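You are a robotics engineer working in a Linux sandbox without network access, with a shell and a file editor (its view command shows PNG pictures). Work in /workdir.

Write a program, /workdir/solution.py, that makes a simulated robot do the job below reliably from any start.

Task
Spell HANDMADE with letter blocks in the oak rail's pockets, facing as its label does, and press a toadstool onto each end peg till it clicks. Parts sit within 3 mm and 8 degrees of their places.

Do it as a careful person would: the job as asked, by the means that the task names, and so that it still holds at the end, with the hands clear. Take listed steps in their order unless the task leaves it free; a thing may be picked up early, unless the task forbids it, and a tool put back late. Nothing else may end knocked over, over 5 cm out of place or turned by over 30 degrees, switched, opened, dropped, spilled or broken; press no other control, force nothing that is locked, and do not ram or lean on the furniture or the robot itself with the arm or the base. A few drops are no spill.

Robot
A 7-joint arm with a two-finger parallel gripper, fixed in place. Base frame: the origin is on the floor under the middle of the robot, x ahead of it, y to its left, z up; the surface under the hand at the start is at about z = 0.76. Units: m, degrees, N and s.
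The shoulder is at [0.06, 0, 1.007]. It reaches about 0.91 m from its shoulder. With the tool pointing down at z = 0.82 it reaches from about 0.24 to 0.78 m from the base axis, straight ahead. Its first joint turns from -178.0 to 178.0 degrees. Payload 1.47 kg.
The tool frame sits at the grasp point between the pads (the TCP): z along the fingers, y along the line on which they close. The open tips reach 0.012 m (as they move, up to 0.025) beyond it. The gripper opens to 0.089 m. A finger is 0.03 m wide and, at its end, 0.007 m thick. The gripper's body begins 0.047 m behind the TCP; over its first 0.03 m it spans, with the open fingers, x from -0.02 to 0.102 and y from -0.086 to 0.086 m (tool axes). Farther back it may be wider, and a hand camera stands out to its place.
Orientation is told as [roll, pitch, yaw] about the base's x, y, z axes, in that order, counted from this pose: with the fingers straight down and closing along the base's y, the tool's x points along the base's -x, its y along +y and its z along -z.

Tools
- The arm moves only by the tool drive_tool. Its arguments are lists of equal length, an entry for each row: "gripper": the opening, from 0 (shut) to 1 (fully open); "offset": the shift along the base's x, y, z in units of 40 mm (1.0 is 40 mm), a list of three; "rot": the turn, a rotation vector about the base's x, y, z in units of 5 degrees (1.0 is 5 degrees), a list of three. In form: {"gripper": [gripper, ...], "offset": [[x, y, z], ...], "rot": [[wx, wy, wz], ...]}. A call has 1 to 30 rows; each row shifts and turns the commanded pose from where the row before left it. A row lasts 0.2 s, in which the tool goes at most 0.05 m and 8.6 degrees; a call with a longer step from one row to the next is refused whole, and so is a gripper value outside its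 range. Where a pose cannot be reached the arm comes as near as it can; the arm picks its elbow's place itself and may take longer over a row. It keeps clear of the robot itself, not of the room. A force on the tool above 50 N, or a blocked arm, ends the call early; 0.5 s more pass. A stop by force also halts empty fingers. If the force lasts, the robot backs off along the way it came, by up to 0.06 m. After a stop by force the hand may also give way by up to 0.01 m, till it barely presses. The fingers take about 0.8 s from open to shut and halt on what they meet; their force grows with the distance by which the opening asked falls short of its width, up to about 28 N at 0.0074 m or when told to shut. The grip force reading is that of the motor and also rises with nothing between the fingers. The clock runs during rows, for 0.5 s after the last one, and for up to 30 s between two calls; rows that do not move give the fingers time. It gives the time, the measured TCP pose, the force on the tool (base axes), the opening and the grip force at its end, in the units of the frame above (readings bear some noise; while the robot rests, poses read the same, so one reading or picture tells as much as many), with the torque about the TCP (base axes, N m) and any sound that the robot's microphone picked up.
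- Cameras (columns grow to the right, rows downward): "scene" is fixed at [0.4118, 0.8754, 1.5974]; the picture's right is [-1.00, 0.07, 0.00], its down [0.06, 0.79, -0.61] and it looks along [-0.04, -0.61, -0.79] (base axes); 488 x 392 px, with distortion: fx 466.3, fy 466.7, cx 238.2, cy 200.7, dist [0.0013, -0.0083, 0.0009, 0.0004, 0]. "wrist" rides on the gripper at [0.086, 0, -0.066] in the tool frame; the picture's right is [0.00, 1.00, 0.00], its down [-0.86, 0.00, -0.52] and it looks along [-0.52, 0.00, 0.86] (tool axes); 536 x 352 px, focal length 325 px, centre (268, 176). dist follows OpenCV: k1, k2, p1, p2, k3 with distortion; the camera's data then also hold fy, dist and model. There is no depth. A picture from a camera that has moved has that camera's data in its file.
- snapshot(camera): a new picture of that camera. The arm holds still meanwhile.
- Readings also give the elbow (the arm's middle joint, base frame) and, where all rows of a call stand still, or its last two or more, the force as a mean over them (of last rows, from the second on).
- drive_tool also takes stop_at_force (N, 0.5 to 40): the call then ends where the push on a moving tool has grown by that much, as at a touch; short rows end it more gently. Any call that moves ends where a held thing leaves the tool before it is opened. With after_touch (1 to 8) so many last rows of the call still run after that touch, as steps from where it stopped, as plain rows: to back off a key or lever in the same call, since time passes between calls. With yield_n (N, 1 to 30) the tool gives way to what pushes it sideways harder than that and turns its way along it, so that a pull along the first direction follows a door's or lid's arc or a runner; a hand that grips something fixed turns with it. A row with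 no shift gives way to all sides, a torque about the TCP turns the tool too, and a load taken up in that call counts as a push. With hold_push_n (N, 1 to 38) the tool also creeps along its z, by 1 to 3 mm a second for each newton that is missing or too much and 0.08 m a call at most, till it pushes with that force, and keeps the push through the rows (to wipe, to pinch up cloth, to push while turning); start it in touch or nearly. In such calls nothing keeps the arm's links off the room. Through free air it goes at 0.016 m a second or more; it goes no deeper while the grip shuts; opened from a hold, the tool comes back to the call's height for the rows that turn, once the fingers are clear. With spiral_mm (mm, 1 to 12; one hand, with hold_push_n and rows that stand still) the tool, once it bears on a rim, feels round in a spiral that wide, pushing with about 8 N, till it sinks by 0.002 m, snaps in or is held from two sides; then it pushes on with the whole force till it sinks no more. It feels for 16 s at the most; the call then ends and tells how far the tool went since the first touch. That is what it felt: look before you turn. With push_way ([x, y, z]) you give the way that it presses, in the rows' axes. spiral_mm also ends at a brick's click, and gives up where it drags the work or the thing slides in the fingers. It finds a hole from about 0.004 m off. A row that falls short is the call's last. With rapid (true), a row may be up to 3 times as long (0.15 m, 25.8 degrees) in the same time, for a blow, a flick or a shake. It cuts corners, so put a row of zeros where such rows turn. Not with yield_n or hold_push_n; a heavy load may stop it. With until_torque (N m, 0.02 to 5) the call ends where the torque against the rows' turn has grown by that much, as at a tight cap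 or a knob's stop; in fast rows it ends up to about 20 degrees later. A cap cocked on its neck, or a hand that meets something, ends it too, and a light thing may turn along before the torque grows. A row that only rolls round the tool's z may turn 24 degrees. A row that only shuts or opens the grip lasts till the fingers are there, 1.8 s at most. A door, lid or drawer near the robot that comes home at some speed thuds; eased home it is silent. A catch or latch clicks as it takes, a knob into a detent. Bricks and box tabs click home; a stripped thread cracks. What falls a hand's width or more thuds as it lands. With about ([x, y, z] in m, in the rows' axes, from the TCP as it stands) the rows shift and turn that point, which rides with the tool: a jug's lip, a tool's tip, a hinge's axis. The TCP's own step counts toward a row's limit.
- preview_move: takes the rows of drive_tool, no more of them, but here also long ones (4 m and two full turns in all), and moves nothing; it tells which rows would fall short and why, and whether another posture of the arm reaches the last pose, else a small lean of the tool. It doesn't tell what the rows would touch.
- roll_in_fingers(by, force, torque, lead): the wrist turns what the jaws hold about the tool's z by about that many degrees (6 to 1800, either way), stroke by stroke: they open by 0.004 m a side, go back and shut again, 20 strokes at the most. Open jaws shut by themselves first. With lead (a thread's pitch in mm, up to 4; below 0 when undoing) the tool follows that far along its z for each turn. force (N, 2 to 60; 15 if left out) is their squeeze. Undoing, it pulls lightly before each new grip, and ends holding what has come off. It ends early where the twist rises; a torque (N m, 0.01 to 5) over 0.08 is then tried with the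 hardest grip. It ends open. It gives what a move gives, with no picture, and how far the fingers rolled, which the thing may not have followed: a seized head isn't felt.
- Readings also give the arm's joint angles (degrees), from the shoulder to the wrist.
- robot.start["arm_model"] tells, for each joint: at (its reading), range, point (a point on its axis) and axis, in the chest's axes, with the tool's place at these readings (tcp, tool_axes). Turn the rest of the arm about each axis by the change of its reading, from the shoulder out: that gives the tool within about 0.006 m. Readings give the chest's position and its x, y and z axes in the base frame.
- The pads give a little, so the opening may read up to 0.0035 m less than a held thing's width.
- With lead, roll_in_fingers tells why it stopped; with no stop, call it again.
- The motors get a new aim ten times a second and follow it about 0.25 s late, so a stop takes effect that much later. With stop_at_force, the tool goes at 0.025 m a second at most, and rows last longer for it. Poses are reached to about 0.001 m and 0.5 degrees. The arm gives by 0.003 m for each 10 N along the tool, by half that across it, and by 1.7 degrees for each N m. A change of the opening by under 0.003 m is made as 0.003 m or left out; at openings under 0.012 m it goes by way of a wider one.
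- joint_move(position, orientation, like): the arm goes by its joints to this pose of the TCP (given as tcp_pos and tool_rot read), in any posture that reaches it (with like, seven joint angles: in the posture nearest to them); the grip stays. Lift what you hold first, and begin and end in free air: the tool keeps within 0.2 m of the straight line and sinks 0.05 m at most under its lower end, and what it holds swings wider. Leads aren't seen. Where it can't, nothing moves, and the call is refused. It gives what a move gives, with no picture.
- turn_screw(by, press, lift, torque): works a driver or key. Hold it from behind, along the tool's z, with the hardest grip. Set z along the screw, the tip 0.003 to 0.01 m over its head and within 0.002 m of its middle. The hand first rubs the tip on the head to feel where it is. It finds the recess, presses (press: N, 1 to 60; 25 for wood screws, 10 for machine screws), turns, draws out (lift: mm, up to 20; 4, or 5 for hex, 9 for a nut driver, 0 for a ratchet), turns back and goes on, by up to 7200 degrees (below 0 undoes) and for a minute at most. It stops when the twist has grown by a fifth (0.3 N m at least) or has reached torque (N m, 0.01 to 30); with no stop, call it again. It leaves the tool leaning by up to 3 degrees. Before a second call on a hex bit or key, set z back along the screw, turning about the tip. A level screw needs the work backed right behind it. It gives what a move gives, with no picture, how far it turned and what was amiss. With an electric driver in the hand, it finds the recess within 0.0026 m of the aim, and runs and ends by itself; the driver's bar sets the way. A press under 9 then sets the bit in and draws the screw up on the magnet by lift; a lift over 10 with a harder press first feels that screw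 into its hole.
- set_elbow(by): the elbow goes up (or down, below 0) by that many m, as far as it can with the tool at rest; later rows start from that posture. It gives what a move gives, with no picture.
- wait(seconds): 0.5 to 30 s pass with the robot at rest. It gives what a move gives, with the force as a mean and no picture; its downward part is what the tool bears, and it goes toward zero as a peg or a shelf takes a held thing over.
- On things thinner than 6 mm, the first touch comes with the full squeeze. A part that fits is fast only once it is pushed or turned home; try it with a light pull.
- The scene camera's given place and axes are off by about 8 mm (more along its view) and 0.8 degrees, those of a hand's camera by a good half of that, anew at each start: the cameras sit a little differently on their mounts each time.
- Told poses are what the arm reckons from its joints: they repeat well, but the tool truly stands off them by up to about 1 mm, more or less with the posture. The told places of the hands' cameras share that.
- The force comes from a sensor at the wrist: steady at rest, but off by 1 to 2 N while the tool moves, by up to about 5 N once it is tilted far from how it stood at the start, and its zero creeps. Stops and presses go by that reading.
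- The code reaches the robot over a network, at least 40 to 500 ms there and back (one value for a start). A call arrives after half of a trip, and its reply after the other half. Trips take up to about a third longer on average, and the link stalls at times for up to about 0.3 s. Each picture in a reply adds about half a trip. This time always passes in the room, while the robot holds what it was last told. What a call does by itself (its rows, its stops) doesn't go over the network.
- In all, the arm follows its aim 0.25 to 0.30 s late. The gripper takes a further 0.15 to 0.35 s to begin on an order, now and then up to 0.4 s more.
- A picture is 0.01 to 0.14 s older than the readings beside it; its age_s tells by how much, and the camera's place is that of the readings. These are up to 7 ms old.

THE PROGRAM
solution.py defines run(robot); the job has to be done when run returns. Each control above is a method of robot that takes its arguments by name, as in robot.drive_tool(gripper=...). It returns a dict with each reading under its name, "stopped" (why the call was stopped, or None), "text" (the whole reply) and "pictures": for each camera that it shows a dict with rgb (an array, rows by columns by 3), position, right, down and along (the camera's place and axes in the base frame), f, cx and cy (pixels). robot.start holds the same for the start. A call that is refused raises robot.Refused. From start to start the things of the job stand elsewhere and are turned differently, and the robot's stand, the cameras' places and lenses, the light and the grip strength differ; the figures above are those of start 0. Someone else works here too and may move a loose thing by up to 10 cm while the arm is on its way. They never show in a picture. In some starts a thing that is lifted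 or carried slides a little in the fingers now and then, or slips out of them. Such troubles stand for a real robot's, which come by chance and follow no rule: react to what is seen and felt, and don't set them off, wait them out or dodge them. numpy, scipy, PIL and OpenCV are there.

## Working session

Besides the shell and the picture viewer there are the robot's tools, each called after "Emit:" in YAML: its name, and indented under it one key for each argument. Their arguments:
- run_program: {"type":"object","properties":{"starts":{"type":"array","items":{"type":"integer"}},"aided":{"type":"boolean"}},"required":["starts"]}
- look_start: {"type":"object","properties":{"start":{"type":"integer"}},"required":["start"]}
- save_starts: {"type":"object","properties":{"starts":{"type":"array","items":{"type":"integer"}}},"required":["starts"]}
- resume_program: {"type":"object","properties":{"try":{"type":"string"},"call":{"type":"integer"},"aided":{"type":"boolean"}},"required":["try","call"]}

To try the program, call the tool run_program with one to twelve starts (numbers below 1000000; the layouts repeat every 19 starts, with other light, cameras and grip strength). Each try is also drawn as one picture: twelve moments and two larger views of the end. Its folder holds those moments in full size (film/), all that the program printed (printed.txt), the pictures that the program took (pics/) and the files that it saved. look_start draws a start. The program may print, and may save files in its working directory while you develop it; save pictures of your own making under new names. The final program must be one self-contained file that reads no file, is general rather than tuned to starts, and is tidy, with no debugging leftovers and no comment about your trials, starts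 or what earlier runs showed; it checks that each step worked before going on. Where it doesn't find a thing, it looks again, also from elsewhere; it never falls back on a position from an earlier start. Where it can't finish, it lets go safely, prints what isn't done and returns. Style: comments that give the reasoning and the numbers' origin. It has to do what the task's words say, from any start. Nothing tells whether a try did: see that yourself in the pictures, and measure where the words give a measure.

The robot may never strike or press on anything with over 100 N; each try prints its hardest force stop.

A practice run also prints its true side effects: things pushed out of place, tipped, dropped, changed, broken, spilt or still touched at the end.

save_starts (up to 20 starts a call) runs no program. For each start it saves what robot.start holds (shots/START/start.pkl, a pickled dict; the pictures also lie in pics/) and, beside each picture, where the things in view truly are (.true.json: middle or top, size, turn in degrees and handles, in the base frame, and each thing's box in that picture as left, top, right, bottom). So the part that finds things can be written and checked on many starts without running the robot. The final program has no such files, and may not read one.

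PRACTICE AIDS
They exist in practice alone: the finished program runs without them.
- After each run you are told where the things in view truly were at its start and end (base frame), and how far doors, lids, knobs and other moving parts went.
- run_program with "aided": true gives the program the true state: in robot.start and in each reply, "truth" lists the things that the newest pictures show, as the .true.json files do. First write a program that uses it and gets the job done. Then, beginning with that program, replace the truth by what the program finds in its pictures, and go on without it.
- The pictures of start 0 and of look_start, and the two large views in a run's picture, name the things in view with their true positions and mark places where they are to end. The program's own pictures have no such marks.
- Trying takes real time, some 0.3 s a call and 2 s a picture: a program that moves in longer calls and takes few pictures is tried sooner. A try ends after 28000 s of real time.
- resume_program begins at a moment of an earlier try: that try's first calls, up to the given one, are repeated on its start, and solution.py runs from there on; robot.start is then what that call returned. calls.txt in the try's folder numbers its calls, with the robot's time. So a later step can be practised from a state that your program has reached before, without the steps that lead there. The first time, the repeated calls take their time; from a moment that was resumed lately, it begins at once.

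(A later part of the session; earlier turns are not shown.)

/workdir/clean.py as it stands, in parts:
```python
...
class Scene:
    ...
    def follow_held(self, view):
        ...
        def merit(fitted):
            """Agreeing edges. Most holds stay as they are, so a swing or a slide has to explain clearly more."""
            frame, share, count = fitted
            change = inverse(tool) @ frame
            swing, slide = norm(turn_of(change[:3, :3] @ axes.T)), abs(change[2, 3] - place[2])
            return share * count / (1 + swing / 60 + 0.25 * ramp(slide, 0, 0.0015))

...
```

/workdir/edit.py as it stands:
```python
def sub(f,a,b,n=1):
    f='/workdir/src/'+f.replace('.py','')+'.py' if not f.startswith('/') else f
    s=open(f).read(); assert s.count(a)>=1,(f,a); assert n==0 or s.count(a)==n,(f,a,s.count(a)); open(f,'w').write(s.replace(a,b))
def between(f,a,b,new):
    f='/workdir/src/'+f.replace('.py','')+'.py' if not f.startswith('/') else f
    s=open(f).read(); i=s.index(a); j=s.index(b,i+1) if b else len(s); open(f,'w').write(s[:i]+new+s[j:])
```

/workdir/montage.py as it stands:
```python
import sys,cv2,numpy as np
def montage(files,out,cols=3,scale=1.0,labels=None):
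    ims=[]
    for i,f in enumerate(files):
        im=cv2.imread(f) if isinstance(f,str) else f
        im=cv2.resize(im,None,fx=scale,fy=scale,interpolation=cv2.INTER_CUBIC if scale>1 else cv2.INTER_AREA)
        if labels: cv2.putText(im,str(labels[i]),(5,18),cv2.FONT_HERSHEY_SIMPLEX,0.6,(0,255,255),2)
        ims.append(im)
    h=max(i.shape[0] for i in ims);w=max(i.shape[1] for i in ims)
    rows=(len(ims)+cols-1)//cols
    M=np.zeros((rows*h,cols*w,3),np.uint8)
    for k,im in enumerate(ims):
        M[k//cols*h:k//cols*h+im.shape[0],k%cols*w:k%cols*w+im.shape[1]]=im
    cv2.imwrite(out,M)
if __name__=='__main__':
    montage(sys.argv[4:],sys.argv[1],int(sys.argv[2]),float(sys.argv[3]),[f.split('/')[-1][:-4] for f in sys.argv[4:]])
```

```bash
cd /workdir; for s in 2 4 12; do echo "== $s"; grep -E "DROP|PRINT|PICK|IDENT|refused|GONE|FIT rel" runs/017_start$s/log.txt | sed -E 's/goal \[.*//; s/\[ +/[/g; s/  +/ /g' | cut -c1-150 | awk '/refused/{n++; next} {if(n){print "   refused x" n; n=0}; print}' | head -48; done
```

```text
== 2
 PICK toadstool [-348. -10.9 -16.5][-0. -0. 46.4] lean 0->0 w 0.038 0.054 tilt 0->0 
 FIT release toadstool [-203. -0.3 23.5][0. -0. 81.1] moved [-0.2 -0.2 0. ] share 0.90 n 91 err [1.5 -1.7 -0.6] yaw 36/-56 tilt 0/0
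 PICK H [287.4 -102.4 -15.3][-0. -0. -48.6] lean 0->0 w 0.022 0.038 tilt 0->0 
DROP H row 5 of 19
PRINT H: it slipped out of the fingers
 IDENTIFIED H None [156.4 14.5 11.6][-89.9 -3.6 4.4] err [1.4 -1.9 -0.1] yaw -40/-40 tilt 90/90
 PICK H [156.4 14.5 11.6][-89.9 -3.6 4.4] lean 0->0 w 0.05 0.066 tilt 90->90 
 FIT release H [286.3 -85. -28.9][-52.9 90.1 -90.2] moved [0.8 -0.1 0.2] share 0.97 n 147 err [1.7 -1.5 -0.1] yaw -164/-164 tilt 90/90
 PICK H [286.3 -85. -28.9][-52.9 90.1 -90.2] lean 55->35 w 0.034 0.05 tilt 90->0 
 FIT release H [286.3 -85.5 -15. ][-0. -0. 0.7] moved [0.4 -0.1 0. ] share 0.84 n 114 err [2.3 -0.9 -0.2] yaw -45/-45 tilt 0/0
 PICK H [286.3 -85.5 -15. ][-0. -0. 0.7] lean 0->0 w 0.022 0.038 tilt 0->0 
 FIT release H [-153.2 -0.4 13. ][0. 0. 0.4] moved [0.3 -0.9 -0. ] share 0.96 n 94 err [1.7 -1.8 0.3] yaw -44/-45 tilt 0/0
 PICK toadstool [162.7 -101.4 -17.2][-0. 0. 47.7] lean 0->0 w 0.038 0.054 tilt 0->0 
DROP toadstool row 5 of 16
PRINT toadstool: it slipped out of the fingers
 IDENTIFIED toadstool None [237.9 -90.4 -20.7][-17.1 179.2 0. ] err [0.5 -2.1 -0. ] yaw 146/-105 tilt 180/180
 PICK toadstool [237.9 -90.4 -20.7][-17.1 179.2 0. ] lean 35->65 w 0.038 0.054 tilt 180->80 
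 FIT release toadstool [245.5 -110.3 -20.2][-106.1 10.6 111.7] moved [0.7 -0.6 0.2] share 0.25 n 35 err [-3.4 4.2 1.4] yaw 46/0 tilt 85/71
PRINT toadstool: it doesn't stand as it should
 IDENTIFIED toadstool None [252.4 -111.3 -21.7][41.3 -73.5 -103.1] err [0.8 -1.3 -0. ] yaw -166/0 tilt 71/71
 PICK toadstool [252.4 -111.3 -21.7][41.3 -73.5 -103.1] lean 35->36 w 0.038 0.054 tilt 71->0 
PRINT toadstool: it slipped out of the fingers
 IDENTIFIED toadstool None [132.2 -72.9 -21.3][72.9 4.8 27.9] err [1.1 -1.7 -0.4] yaw -21/136 tilt 72/72
PRINT toadstool: no grasp was found
 PICK A [-269.7 -34.6 -14.3][0. 0. -42.5] lean 15->15 w 0.022 0.038 tilt 0->0 
 FIT release A [-110.5 -0.2 12.9][-0. 0. 0.4] moved [-0.5 0.3 -0.1] share 1.00 n 76 err [1.5 -1.6 -0.1] yaw -44/-44 tilt 0/0
PRINT toadstool: no grasp was found
== 4
 PICK toadstool [-243.2 -158.8 -16.4][0. -0. 51.4] lean 0->0 w 0.038 0.054 tilt 0->0 
DROP toadstool row 3 of 16
PRINT toadstool: it slipped out of the fingers
 IDENTIFIED toadstool None [-200.5 -147.3 -18.7][79.2 100.8 83.9] err [0.7 -0. 0.4] yaw 67/72 tilt 109/111
 PICK toadstool [-200.5 -147.3 -18.7][79.2 100.8 83.9] lean 20->9 w 0.022 0.034 tilt 109->80 
 GONE toadstool None [-200. -146.6 -19.1][78.4 101.9 84.5]
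PRINT toadstool: the fingers didn't close on it as they should
 IDENTIFIED toadstool None [-204.6 -162. -22. ][-2.5 78.2 73.1] err [1.2 -0.2 0.1] yaw 69/95 tilt 72/72
 PICK toadstool [-204.6 -162. -22. ][-2.5 78.2 73.1] lean 15->57 w 0.038 0.054 tilt 72->0 
PRINT toadstool: the fingers didn't close on it as they should
 PICK toadstool [-205.2 -162.9 -21.7][-2.6 78.2 73.1] lean 25->47 w 0.038 0.05 tilt 72->0 
PRINT toadstool: the fingers didn't close on it as they should
 PICK toadstool [-202.9 -166.2 -21.5][-7.3 79. 78.7] lean 0->1 w 0.022 0.038 tilt 72->71 
 FIT release toadstool [-225.5 -181. -22.3][5.6 77.6 66.3] moved [0.8 -0.2 -0.4] share 0.90 n 121 err [1. -0.4 0.7] yaw 61/87 tilt 73/72
 PICK toadstool [-225.5 -181. -22.3][5.6 77.6 66.3] lean 35->38 w 0.038 0.05 tilt 73->0 
 FIT release toadstool [-273. -192.5 -16.3][-0. -0. 1.7] moved [-1.5 0.4 0.2] share 0.80 n 100 err [0.8 -1.2 0.7] yaw -44/28 tilt 0/0
 PICK toadstool [-273. -192.5 -16.3][-0. -0. 1.7] lean 0->0 w 0.038 0.054 tilt 0->0 
 FIT release toadstool [-203. 0.3 23.5][-0. 0. 99.5] moved [0.2 0.2 0. ] share 0.97 n 95 err [1.7 -0.1 -0.4] yaw 54/132 tilt 0/0
 PICK H [311.4 12.9 -15.1][-0. 0. 30.3] lean 0->0 w 0.022 0.038 tilt 0->0 
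DROP H row 9 of 18
PRINT H: it slipped out of the fingers
 IDENTIFIED H None [-40.1 50.5 -23.4][-1.3 -90. -1.3] err [0.4 0.3 0. ] yaw -36/45 tilt 90/90
 PICK H [-39.5 50. -23.1][-1.4 -90. -1.4] lean 0->0 w 0.05 0.066 tilt 90->90 
 FIT release H [-309.2 26.7 -23.6][18.6 -88.6 18.6] moved [2.2 -0.2 -0. ] share 0.23 n 25 err [-2.8 -11. 0. ] yaw 160/-98 tilt 90/90
PRINT H: it doesn't stand as it should
 IDENTIFIED H None [-315.1 36.8 -23.6][24.9 -87.5 24.9] err [0.4 0.3 0.1] yaw -39/-98 tilt 90/90
 PICK H [-315.1 36.8 -23.6][24.9 -87.5 24.9] lean 40->50 w 0.022 0.038 tilt 90->0 
 FIT release H [-380.2 -23. -15.7][0. -0. -0.3] moved [-0.2 -0.5 -0. ] share 0.93 n 103 err [1.3 -0.2 -0. ] yaw -47/-46 tilt 0/0
 PICK H [-380.2 -23. -15.7][0. -0. -0.3] lean 0->0 w 0.022 0.038 tilt 0->0 
 FIT release H [-153. 0.5 13. ][0. 0. 0.1] moved [1. -0.4 -0. ] share 0.87 n 81 err [1.7 -0.9 0.9] yaw -46/-46 tilt 0/0
 PICK toadstool [135.7 -141.2 -17.4][-0. 0. 48.] lean 0->0 w 0.038 0.054 tilt 0->0 
DROP toadstool row 3 of 10
PRINT toadstool: it slipped out of the fingers
 IDENTIFIED toadstool None [101.3 -54.9 -20.5][-149.3 -100.6 -0. ] err [0.8 0.2 0.2] yaw 22/-38 tilt 180/180
PRINT toadstool: no grasp was found
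 PICK A [-55.5 -87.2 -14.7][0. 0. 132.5] lean 0->0 w 0.022 0.038 tilt 0->0 
DROP A row 8 of 18
PRINT A: it slipped out of the fingers
 IDENTIFIED A None [-101.9 -77.7 -22.4][49.2 -79.9 49.2] err [0.4 -0.5 0.2] yaw -90/17 tilt 90/90
 PICK A [-101.9 -77.7 -22.4][49.2 -79.9 49.2] lean 25->65 w 0.022 0.038 tilt 90->0 
 FIT release A [-229.2 -182.8 -15.4][0. 0. 179.6] moved [0.4 -0.8 -0.1] share 0.92 n 110 err [1.5 -0.3 -0.1] yaw 134/134 tilt 0/0
 PICK A [-150.3 -124.1 -15.3][-0. 0. 40.3] lean 0->0 w 0.022 0.038 tilt 0->0 
 FIT release A [-109.6 0.5 13.1][0. 0. 0.] moved [0.6 0.1 0.1] share 0.91 n 86 err [1.1 -0.1 0.4] yaw -46/-46 tilt 0/0
PRINT toadstool: no grasp was found
== 12
 PICK toadstool [-317. -167.7 -16.5][0. -0. 42.8] lean 0->0 w 0.038 0.054 tilt 0->0 
DROP toadstool row 7 of 13
PRINT toadstool: it slipped out of the fingers
 IDENTIFIED toadstool None [-285.8 -86.8 -20.3][-178.2 -25.5 0. ] err [0.3 -1.6 0.4] yaw -30/-71 tilt 180/180
 PICK toadstool [-285.8 -86.8 -20.3][-178.2 -25.5 0. ] lean 35->65 w 0.022 0.038 tilt 180->80 
PRINT toadstool: things aren't as they were last seen
 PICK toadstool [-286.9 -86.2 -20.4][171.9 53.5 0. ] lean 35->65 w 0.022 0.03 tilt 180->80 
PRINT toadstool: things aren't as they were last seen
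 PICK toadstool [-287. -86.2 -20.6][159.8 82.7 0. ] lean 35->65 w 0.022 0.03 tilt 180->80 
PRINT toadstool: things aren't as they were last seen
 IDENTIFIED toadstool None [-285.8 -86.8 -20.3][-108.1 143.9 0. ] err [0.2 -1.6 0.3] yaw -153/-71 tilt 180/180
 PICK toadstool [-285.8 -86.8 -20.3][-108.1 143.9 0. ] lean 35->65 w 0.022 0.038 tilt 180->80 
PRINT toadstool: there is no room for the fingers
 PICK toadstool [-286.7 -86.5 -20.5][-121.9 132.4 0. ] lean 0->0 w 0.022 0.038 tilt 180->180 
PRINT toadstool: things aren't as they were last seen
 IDENTIFIED toadstool None [-285.9 -86.8 -20.6][-160.8 -80.9 -0. ] err [0.2 -1.5 0.1] yaw 7/-71 tilt 180/180
 PICK toadstool [-285.9 -86.8 -20.6][-160.8 -80.9 -0. ] lean 35->65 w 0.022 0.038 tilt 180->80 
 FIT release toadstool [-420.3 -121. -21.4][44.1 104.7 110.1] moved [3.6 0. 0.1] share 0.83 n 110 err [1.8 -0.6 -0.7] yaw 95/-62 tilt 90/94
 PICK H [-135.3 -116.6 -15.1][0. 0. -83.7] lean 0->0 w 0.022 0.038 tilt 0->0 
DROP H row 7 of 13
PRINT H: it slipped out of the fingers
 IDENTIFIED H None [-109.2 -60.3 -22.5][24. 87.7 -24. ] err [1.3 -1.4 -0. ] yaw 58/-77 tilt 90/90
 PICK H [-109.2 -60.3 -22.5][24. 87.7 -24. ] lean 5->5 w 0.022 0.03 tilt 90->90 
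 FIT release H [-150.1 -124.3 -23.5][111.1 28.6 -111.1] moved [-0.3 -0.5 0. ] share 0.99 n 131 err [0.6 -0.8 -0.3] yaw -12/162 tilt 90/90
 PICK H [-150.1 -124.3 -23.5][111.1 28.6 -111.1] lean 40->50 w 0.022 0.038 tilt 90->0 
 FIT release H [-149.2 -124.5 -15.4][0. -0. 0.] moved [0.8 -1. 0.1] share 0.96 n 108 err [1.6 -1.3 -0.3] yaw -47/-46 tilt 0/0
 PICK H [-149.2 -124.5 -15.4][0. -0. 0.] lean 0->0 w 0.022 0.038 tilt 0->0 
 FIT release H [-154.4 0.3 13. ][0. -0. -0.1] moved [-0. 0.5 -0. ] share 0.91 n 84 err [0.8 -0.9 -0.4] yaw -46/-46 tilt 0/0
 PICK toadstool [329.4 -159.6 -16.5][0. 0. 48.2] lean 0->0 w 0.038 0.054 tilt 0->0 
DROP toadstool row 1 of 17
PRINT toadstool: it slipped out of the fingers
 IDENTIFIED toadstool None [258.8 -126.7 -20.8][-177.2 -31.7 -0. ] err [1.1 -1.6 -0.2] yaw -26/76 tilt 180/180
 PICK toadstool [258.8 -126.7 -20.8][-177.2 -31.7 -0. ] lean 35->65 w 0.038 0.054 tilt 180->80 
PRINT toadstool: things aren't as they were last seen
 IDENTIFIED toadstool None [258.8 -126.9 -20.5][-72.8 164.6 -0. ] err [1. -1.7 0.2] yaw -179/76 tilt 180/180
 PICK toadstool [258.8 -126.9 -20.5][-72.8 164.6 -0. ] lean 35->65 w 0.038 0.054 tilt 180->80 
PRINT toadstool: things aren't as they were last seen
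 PICK toadstool [260.3 -127.1 -20.3][-112.5 140.5 0. ] lean 35->65 w 0.038 0.054 tilt 180->80 
PRINT toadstool: things aren't as they were last seen
 PICK toadstool [259.9 -127.4 -20.3][-148.9 101.1 0. ] lean 35->65 w 0.038 0.054 tilt 180->80 
 FIT release toadstool [259.1 -137.7 -21.3][-62.8 -27.6 47.2] moved [0.2 -3.3 -0.1] share 0.69 n 94 err [0.3 -0.3 0.1] yaw 5/-173 tilt 66/72
 PICK toadstool [259.1 -137.7 -21.3][-62.8 -27.6 47.2] lean 30->36 w 0.038 0.054 tilt 66->0 
 FIT release toadstool [259.4 -136. -15.8][-0. 0. -3.8] moved [0.8 0.8 0.5] share 0.73 n 93 err [0.8 -0.4 0.6] yaw -50/139 tilt 0/0
 PICK toadstool [259.4 -136. -15.8][-0. 0. -3.8] lean 0->0 w 0.038 0.054 tilt 0->0 
 FIT release toadstool [202.9 -0.1 23.5][-0. 0. 159.4] moved [-0.1 -0. 0. ] share 0.89 n 86 err [1. -1. -1.] yaw 113/-56 tilt 0/0
 PICK A [119. -78.4 -14.9][0. 0. 44.] lean 0->0 w 0.022 0.038 tilt 0->0 
DROP A row 7 of 11
PRINT A: it slipped out of the fingers
```

```bash
cd /workdir; c() { sed -E 's/\[ +/[/g; s/  +/ /g' | cut -c1-190; }; grep -A14 "PICK toadstool \[ 252.4" runs/017_start2/log.txt | c; echo; grep -A12 "PICK toadstool \[-200.5" runs/017_start4/log.txt | c;  grep -A22 "PICK toadstool \[-204.6" runs/017_start4/log.txt | c; grep -A26 "PICK H \[-39.5" runs/017_start4/log.txt | c
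```

```text
 PICK toadstool [252.4 -111.3 -21.7][41.3 -73.5 -103.1] lean 35->36 w 0.038 0.054 tilt 71->0 goal [296.6 -116.5 -15.5][0. 0. 0.] None cpu 29
 go t=344.9 n=8 tcp [411.9 165.8 845.9] F [-0.2, 0.0, -0.1] w 0.054 J [30 -39 143] 
 PIC 52 wrist
 railfit [0. 0. 1.][0. 0. 0.] share 0.00 n 0 worth 0
 go t=349.6 n=16 {'stop_at_force': 3.5} tcp [421.3 127.4 791.4] F [0.0, 0.0, -0.3] w 0.054 J [26 -48 147] 
 go t=351.9 n=1 tcp [421.4 127.5 791.5] F [-0.1, 0.0, -0.3] w 0.0376 J [26 -48 147] 
 PIC 53 wrist
 held toadstool slid [-0.5 -0.6 0.2] [0.1 -0.7 -0.2] share 0.67 err [1.6 -1.4 -1.5] yaw -166/-1 tilt 70/71
 go t=355.1 n=9 tcp [420.5 127.7 909.8] F [-0.2, -0.1, -0.2] w 0.026 J [27 -33 130] held [252.2 -111.3 96.1][41.1 -72.6 -103.1] stopped in row 9: the held thing left the tool; the commanded 
PRINT toadstool: it slipped out of the fingers
 PUT_BACK
FILL 9 toadstool cpu 29
 SEARCH
 go t=361.8 n=29 tcp [400.9 143. 999.2] F [0.3, 0.0, 0.4] w 0.0888 J [-10 8 -119] 
 PIC 54 wrist

 PICK toadstool [-200.5 -147.3 -18.7][79.2 100.8 83.9] lean 20->9 w 0.022 0.034 tilt 109->80 goal [-228.3 -183. -21.5][67. -46.2 -33.1] None cpu 13
 go t=87.9 n=30 tcp [186.8 396. 856.7] F [0.1, -0.1, -0.3] w 0.034 J [-11 27 -118] 
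 PIC 18 wrist
 railfit [1.2 1.3 0. ][0. 0. -0.1] share 1.00 n 16 worth 16
 go t=92.2 n=15 {'stop_at_force': 3.5} tcp [165.8 402. 796.9] F [0.2, 0.0, -0.3] w 0.034 J [-7 33 -122] 
 go t=93.5 n=1 tcp [166. 402. 797.] F [0.1, 0.0, -0.2] w 0.0224 J [-7 33 -122] 
 PIC 19 wrist
 held toadstool slid [-0.5 0.2 0.3] [-0. 0.1 0.1] share 0.87 err [1.5 0.1 -0.1] yaw 69/72 tilt 109/111
 go t=95.4 n=1 tcp [166. 402. 796.9] F [0.1, 0.1, -0.2] w 0.034 J [-7 33 -122] 
 go t=96.7 n=3 tcp [186.8 394.8 858.6] F [-0.2, -0.2, -0.1] w 0.034 J [-9 26 -118] 
 PIC 20 wrist
 railfit [1.3 1.6 0. ][0. 0. 0.] share 1.00 n 17 worth 17
 GONE toadstool None [-200. -146.6 -19.1][78.4 101.9 84.5]
 PICK toadstool [-204.6 -162. -22. ][-2.5 78.2 73.1] lean 15->57 w 0.038 0.054 tilt 72->0 goal [-271.8 -191.8 -16.5][-0. -0. -150.] None cpu 16
 go t=115.7 n=9 tcp [187.3 391.4 854.4] F [0.0, -0.1, -0.2] w 0.0536 J [10 17 56] 
 PIC 24 wrist
 railfit [0. 0. 0.][0. 0. -0.] share 0.00 n 0 worth 0
 go t=119.9 n=15 {'stop_at_force': 3.5} tcp [170. 390. 791.8] F [0.0, 0.1, -0.2] w 0.0536 J [5 20 54] 
 go t=122.0 n=1 tcp [170.1 390. 791.8] F [0.0, 0.0, -0.3] w 0.0376 J [5 21 54] 
 PIC 25 wrist
 held toadstool slid [-1. 0.3 -0.1] [0. 0. 0.] share 0.85 err [0.2 -0.5 0.4] yaw 69/95 tilt 72/72
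 go t=123.6 n=1 tcp [170.1 390. 791.8] F [-0.1, -0.2, -0.3] w 0.0541 J [5 21 54] 
 go t=125.0 n=3 tcp [187.5 389. 855.2] F [0.0, -0.2, -0.2] w 0.0541 J [4 18 56] 
 PIC 26 wrist
 railfit [0. 0. 0.][0. 0. -0.] share 0.00 n 0 worth 0
PRINT toadstool: the fingers didn't close on it as they should
 PUT_BACK
FILL 8 toadstool cpu 17
 PICK toadstool [-205.2 -162.9 -21.7][-2.6 78.2 73.1] lean 25->47 w 0.038 0.05 tilt 72->0 goal [-226.4 -181.7 -16.5][0. 0. 30.] None cpu 17
 go t=128.2 n=5 tcp [198.3 389.4 851.3] F [0.1, -0.1, 0.0] w 0.05 J [2 26 45] 
 PIC 27 wrist
 railfit [0. 0. 0.][0. 0. -0.] share 0.00 n 0 worth 0
 go t=132.4 n=15 {'stop_at_force': 3.5} tcp [171.2 387.3 791.8] F [0.0, 0.1, -0.1] w 0.05 J [5 26 40] 
 go t=134.5 n=1 tcp [171.4 387.4 792.2] F [0.1, 0.0, 0.1] w 0.0381 J [5 26 40] 
 PIC 28 wrist
 held toadstool slid [-0.7 -0.4 0. ] [-0. -0. 0.] share 0.70 err [0.4 -0.4 1.5] yaw 76/96 tilt 72/71
 PICK H [-39.5 50. -23.1][-1.4 -90. -1.4] lean 0->0 w 0.05 0.066 tilt 90->90 goal [-310.3 26.1 -23. ][23.9 -87.7 23.9] None cpu 30
 go t=291.2 n=15 tcp [436. 421.6 851.8] F [-0.1, 0.1, -0.5] w 0.066 J [-26 15 -4] 
 PIC 52 wrist
 railfit [0.5 0.3 0.6][0. 0. -0.1] share 0.98 n 170 worth 158
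 go t=295.4 n=15 {'stop_at_force': 3.5} tcp [435. 422.1 787.5] F [-0.3, 0.0, -0.2] w 0.066 J [-23 18 -6] 
 go t=297.4 n=1 tcp [434.9 422.1 787.6] F [-0.4, -0.1, -0.1] w 0.05 J [-23 18 -6] 
 PIC 53 wrist
 held H slid [-0.5 -0.5 0.2] [0.1 -0.3 -0.2] share 0.84 err [-0.6 -0.1 -0.3] yaw 13/-57 tilt 90/90
 go t=300.4 n=10 tcp [435.3 422.1 910. ] F [-0.3, 0.0, -0.8] w 0.05 J [-27 12 -2] held [-40.4 49.4 98.4][-1.2 -89.8 -0.7] 
 SET_DOWN
 go t=303.6 n=12 tcp [227.1 601.8 909.3] F [-0.1, -0.1, -0.5] w 0.05 J [-15 9 -5] held [-311.7 24.4 97.7][23.6 -87.9 23.7] 
 PIC 54 wrist
 held H slid [-12. -0.3 18.2] [-0. -25.3 0.1] share 0.71 err [-3.7 -12.2 -18.8] yaw 74/-133 tilt 90/90
 railfit [0.6 0.3 -0.1][0. 0. 0.1] share 1.00 n 122 worth 141
 go t=309.2 n=21 {'stop_at_force': 3.5} tcp [229. 600.5 819. ] F [-0.1, -0.2, -0.5] w 0.05 J [-10 17 -13] held [-310.8 26.7 -15.2][24.2 -87.8 23.8] 
 PIC 55 wrist
 held H slid [-0.1 -0.3 0. ] [0. -0. -0.] share 0.37 err [-1.3 -2.8 -22.6] yaw -143/-106 tilt 90/90
 railfit [0. 0. -0.6][0. 0. 0.] share 0.00 n 0 worth 0
 go t=312.2 n=8 {'stop_at_force': 3.5} tcp [228.8 600. 806.1] F [-0.1, -0.1, -0.6] w 0.05 J [-8 18 -14] held [-310.9 25.7 -28.1][23.7 -87.6 24.1] 
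 RELEASE
 go t=313.5 n=1 tcp [228.8 600.1 806.3] F [-0.1, -0.1, -0.5] w 0.0627 J [-8 18 -14] 
 go t=315.4 n=6 tcp [220.9 572.7 865.5] F [0.0, 0.0, -0.4] w 0.0627 J [-13 14 -10] 
 PIC 56 wrist
 railfit [-0.1 4.4 -0.6][0. 0. 0.7] share 1.00 n 19 worth 11
 FIT release H [-309.2 26.7 -23.6][18.6 -88.6 18.6] moved [2.2 -0.2 -0. ] share 0.23 n 25 err [-2.8 -11. 0. ] yaw 160/-98 tilt 90/90
PRINT H: it doesn't stand as it should
 PUT_BACK
```

```bash
cd /workdir; cat t13.py | head -20; python3 t13.py 017_start4 19 25 28 53 54 55
```

```text
from lib import *
from montage import montage
run=sys.argv[1];P=load_pics(run);ims=[]
for n in map(int,sys.argv[2:]):
    v=view_of(P[n]);Q=P[n+1]
    k=[k for k,f,s,h in P[n]['parts'] if h][0]
    f=P[n]['tool']@Q['in_hand']
    ims.append(overlay(v,part_edges(v,k,f,2),np.array([268,250]),2.4,(400,520)))
    ims.append(cv2.cvtColor((cv2.warpAffine(v.paint(k),np.array([[2.4,0,200-2.4*268],[0,2.4,260-2.4*250]]),(400,520))*255).astype(np.uint8),cv2.COLOR_GRAY2BGR))
montage(ims,'v/a.png',4,1.0)
```

View /workdir/v/a.png

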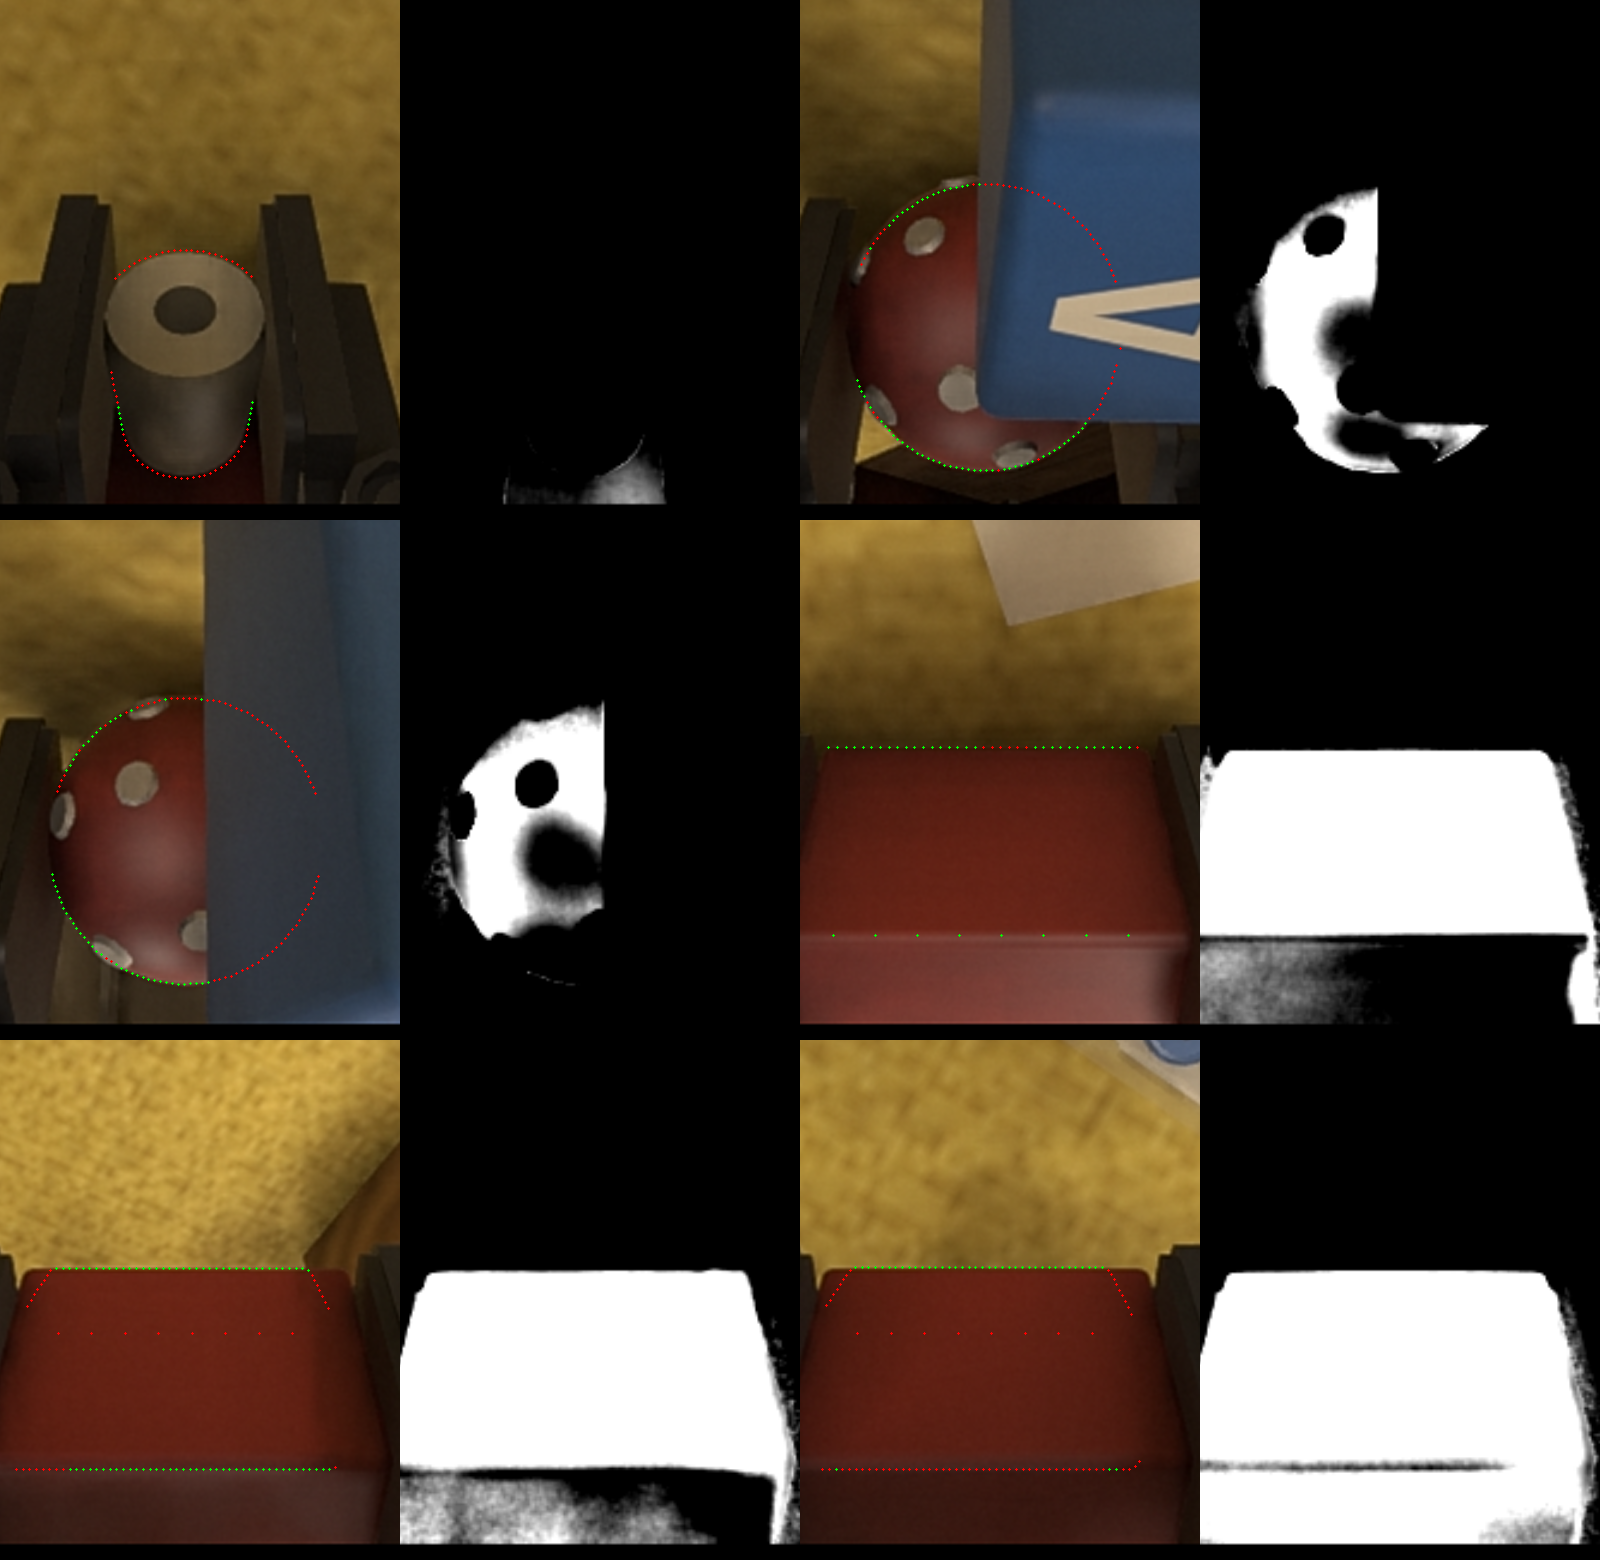

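```bash
cd /workdir; cat t19.py; python3 t19.py 014 2>&1 | tail -25
```

```text
"""replay follow_held on recorded pictures"""
from lib import *
import os
from multiprocessing import Pool
def one(run):
    P=load_pics(run);out=[]
    for n,p in enumerate(P):
        if not any(h for *_,h in p['parts']) or n==0 or not any(h for *_,h in P[n-1]['parts']): continue
        if abs(p['tool'][2,3]-P[n-1]['tool'][2,3])>0.08 and p['tool'][2,3]<0.83: continue
        class A: tool=p['tool']; width=p['width']
        sc=Scene(A); sc.rail=p['rail']; sc.in_hand=p['in_hand']
        for k,f,s,h in p['parts']:
            q=Part(k,f);q.slot=s;sc.parts.append(q)
            if h: sc.held=q; q.frame=p['tool']@p['in_hand']
        v=view_of(p); sc.follow_held(v)
        T=[t for k,f,t in true_things(p['truth']) if k==sc.held.kind]
        if not T: continue
        t=min(T,key=lambda t:norm(t['centre']-sc.held.frame[:3,3]))
        e=(sc.held.frame[:3,3]-t['centre'])*1000
        out.append((run,n,sc.held.kind,norm(e[:2]),e[2],angle_between(sc.held.frame[:3,2],UP)-t['tilt'],getattr(sc,'hold_share',0)))
    return out
runs=[r for r in sorted(os.listdir('runs')) if r.startswith(tuple(sys.argv[1:])) and r not in('011_start25','011_start37')]
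with Pool(2) as pool: R=sum(pool.map(one,runs),[])
a=np.array([r[3:] for r in R]);print(len(R),np.percentile(a,[0,1,50,99,100],axis=0))
for r in R:
    if r[3]>3.2 or abs(r[4])>1.8 or abs(r[5])>1.9 or r[6]<0.7: print(r[:3],np.round(r[3:],2))
257 [[ 0.13 -1.56 -1.79  0.79]
 [ 0.2  -0.77 -1.33  0.81]
 [ 1.47  0.36  0.17  0.95]
 [ 2.69  1.6   1.31  1.  ]
 [ 3.42  2.07  1.48  1.  ]]
('014_start19', 27, 'N') [ 3.42 -1.56  1.48  0.93]
('014_start20', 48, 'A') [ 3.    2.07 -1.27  0.94]
```

```bash
cd /workdir; python3 t19.py 011 017 | cut -c1-100; python3 - <<'E'
from edit import *
sub('f_scene','return share * count / (1 + swing','return share ** 3 * count / (1 + swing')
E
echo cubed; python3 t19.py 011 017 014| cut -c1-100
```

```text
275 [[  0.1  -18.83 -11.11   0.42]
 [  0.17  -0.91  -6.     0.63]
 [  1.48   0.46   0.16   0.93]
 [ 10.58   7.     2.25   1.  ]
 [ 12.8   11.54  10.47   1.  ]]
('011_start23', 42, 'M') [1.56 0.06 1.91 0.89]
('011_start29', 22, 'A') [1.04 0.8  0.36 0.7 ]
('011_start31', 61, 'toadstool') [ 3.28 -0.03 -0.04  0.88]
('011_start33', 47, 'D') [0.99 2.11 0.8  0.92]
('011_start33', 48, 'D') [1.42 1.9  0.33 1.  ]
('011_start36', 66, 'toadstool') [1.79 1.92 3.24 0.66]
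('017_start12', 33, 'toadstool') [ 1.38  3.1  -4.48  0.77]
('017_start12', 69, 'toadstool') [ 3.92  5.59 -4.52  0.45]
('017_start12', 74, 'toadstool') [ 1.63  0.79 -4.03  0.71]
('017_start12', 91, 'A') [0.19 0.4  4.91 0.96]
('017_start12', 101, 'toadstool') [ 1.35  1.08 -5.74  0.93]
('017_start2', 46, 'toadstool') [  1.6   -4.46 -11.11   0.42]
('017_start4', 54, 'H') [ 12.8  -18.83   0.23   0.71]
('017_start8', 55, 'A') [11.73 11.54 -6.74  0.65]
('017_start8', 56, 'A') [12.49 11.04 -9.53  0.58]
('017_start8', 57, 'A') [10.18 11.02 10.47  0.64]
('017_start8', 58, 'A') [1.65 2.69 0.57 0.87]
cubed
532 [[  0.1  -16.75 -20.96   0.45]
 [  0.17  -0.91  -1.72   0.74]
 [  1.47   0.42   0.16   0.95]
 [  2.94   1.91   1.35   1.  ]
 [  9.09   5.59  12.62   1.  ]]
('011_start31', 61, 'toadstool') [ 3.28 -0.03 -0.04  0.88]
('011_start33', 48, 'D') [1.42 1.9  0.33 1.  ]
('011_start36', 66, 'toadstool') [1.79 1.92 3.24 0.66]
('014_start20', 48, 'A') [ 3.    2.07 -1.27  0.94]
('017_start12', 33, 'toadstool') [ 1.38  3.1  -4.48  0.77]
('017_start12', 69, 'toadstool') [ 3.92  5.59 -4.52  0.45]
('017_start12', 74, 'toadstool') [ 1.63  0.79 -4.03  0.71]
('017_start12', 91, 'A') [0.19 0.4  4.91 0.96]
('017_start12', 101, 'toadstool') [ 1.35  1.08 -5.74  0.93]
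('017_start2', 46, 'toadstool') [  9.09 -16.75 -20.96   0.46]
('017_start4', 54, 'H') [ 5.85 -4.42  0.16  0.98]
('017_start8', 55, 'A') [1.89 2.24 0.71 0.83]
('017_start8', 56, 'A') [ 5.54 -2.34 12.62  0.95]
('017_start8', 58, 'A') [1.65 2.69 0.57 0.87]
```

```bash
cd /workdir && ls && wc -l src/*.py && cat build.sh && cat edit.py
```

```text
build.sh
chk.py
clean.py
dev_tail.py
edit.py
exp2.py
exp3.py
exp_survey.py
explib.py
fault_drop.py
geo.py
good_010.py
held_cands.pkl
lib.py
montage.py
mp.py
p1.py
p2.py
p3.py
p4.py
pics
runs
shots
show.py
solution.py
src
src_015
start0
t1.py
t10.py
t11.py
t12.py
t13.py
t14.py
t15.py
t16.py
t17.py
t18.py
t19.py
t2.py
t20.py
t21.py
t22.py
t23.py
t24.py
t25.py
t26.py
t27.py
t28.py
t3.py
t4.py
t5.py
t6.py
t7.py
t8.py
t9.py
v
  104 src/a2_models.py
   51 src/a3_paints.py
   80 src/a_head.py
  155 src/b_arm.py
  201 src/c_view.py
  139 src/d_rail.py
  271 src/e_parts.py
  233 src/f_scene.py
  249 src/g_plan.py
  466 src/h_job.py
 1949 total
#!/bin/bash
cd /workdir
cat src/a_head.py src/a2_models.py src/a3_paints.py src/b_arm.py src/c_view.py src/d_rail.py src/e_parts.py src/f_scene.py src/g_plan.py src/h_job.py > clean.py
if [ "$1" = clean ]; then cp clean.py solution.py; else cat clean.py dev_tail.py > solution.py; fi
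python3 -c "
import ast;ast.parse(open('solution.py').read())"; wc -l clean.py
def sub(f,a,b,n=1):
    f='/workdir/src/'+f.replace('.py','')+'.py' if not f.startswith('/') else f
    s=open(f).read(); assert s.count(a)>=1,(f,a); assert n==0 or s.count(a)==n,(f,a,s.count(a)); open(f,'w').write(s.replace(a,b))
def between(f,a,b,new):
    f='/workdir/src/'+f.replace('.py','')+'.py' if not f.startswith('/') else f
    s=open(f).read(); i=s.index(a); j=s.index(b,i+1) if b else len(s); open(f,'w').write(s[:i]+new+s[j:])
```

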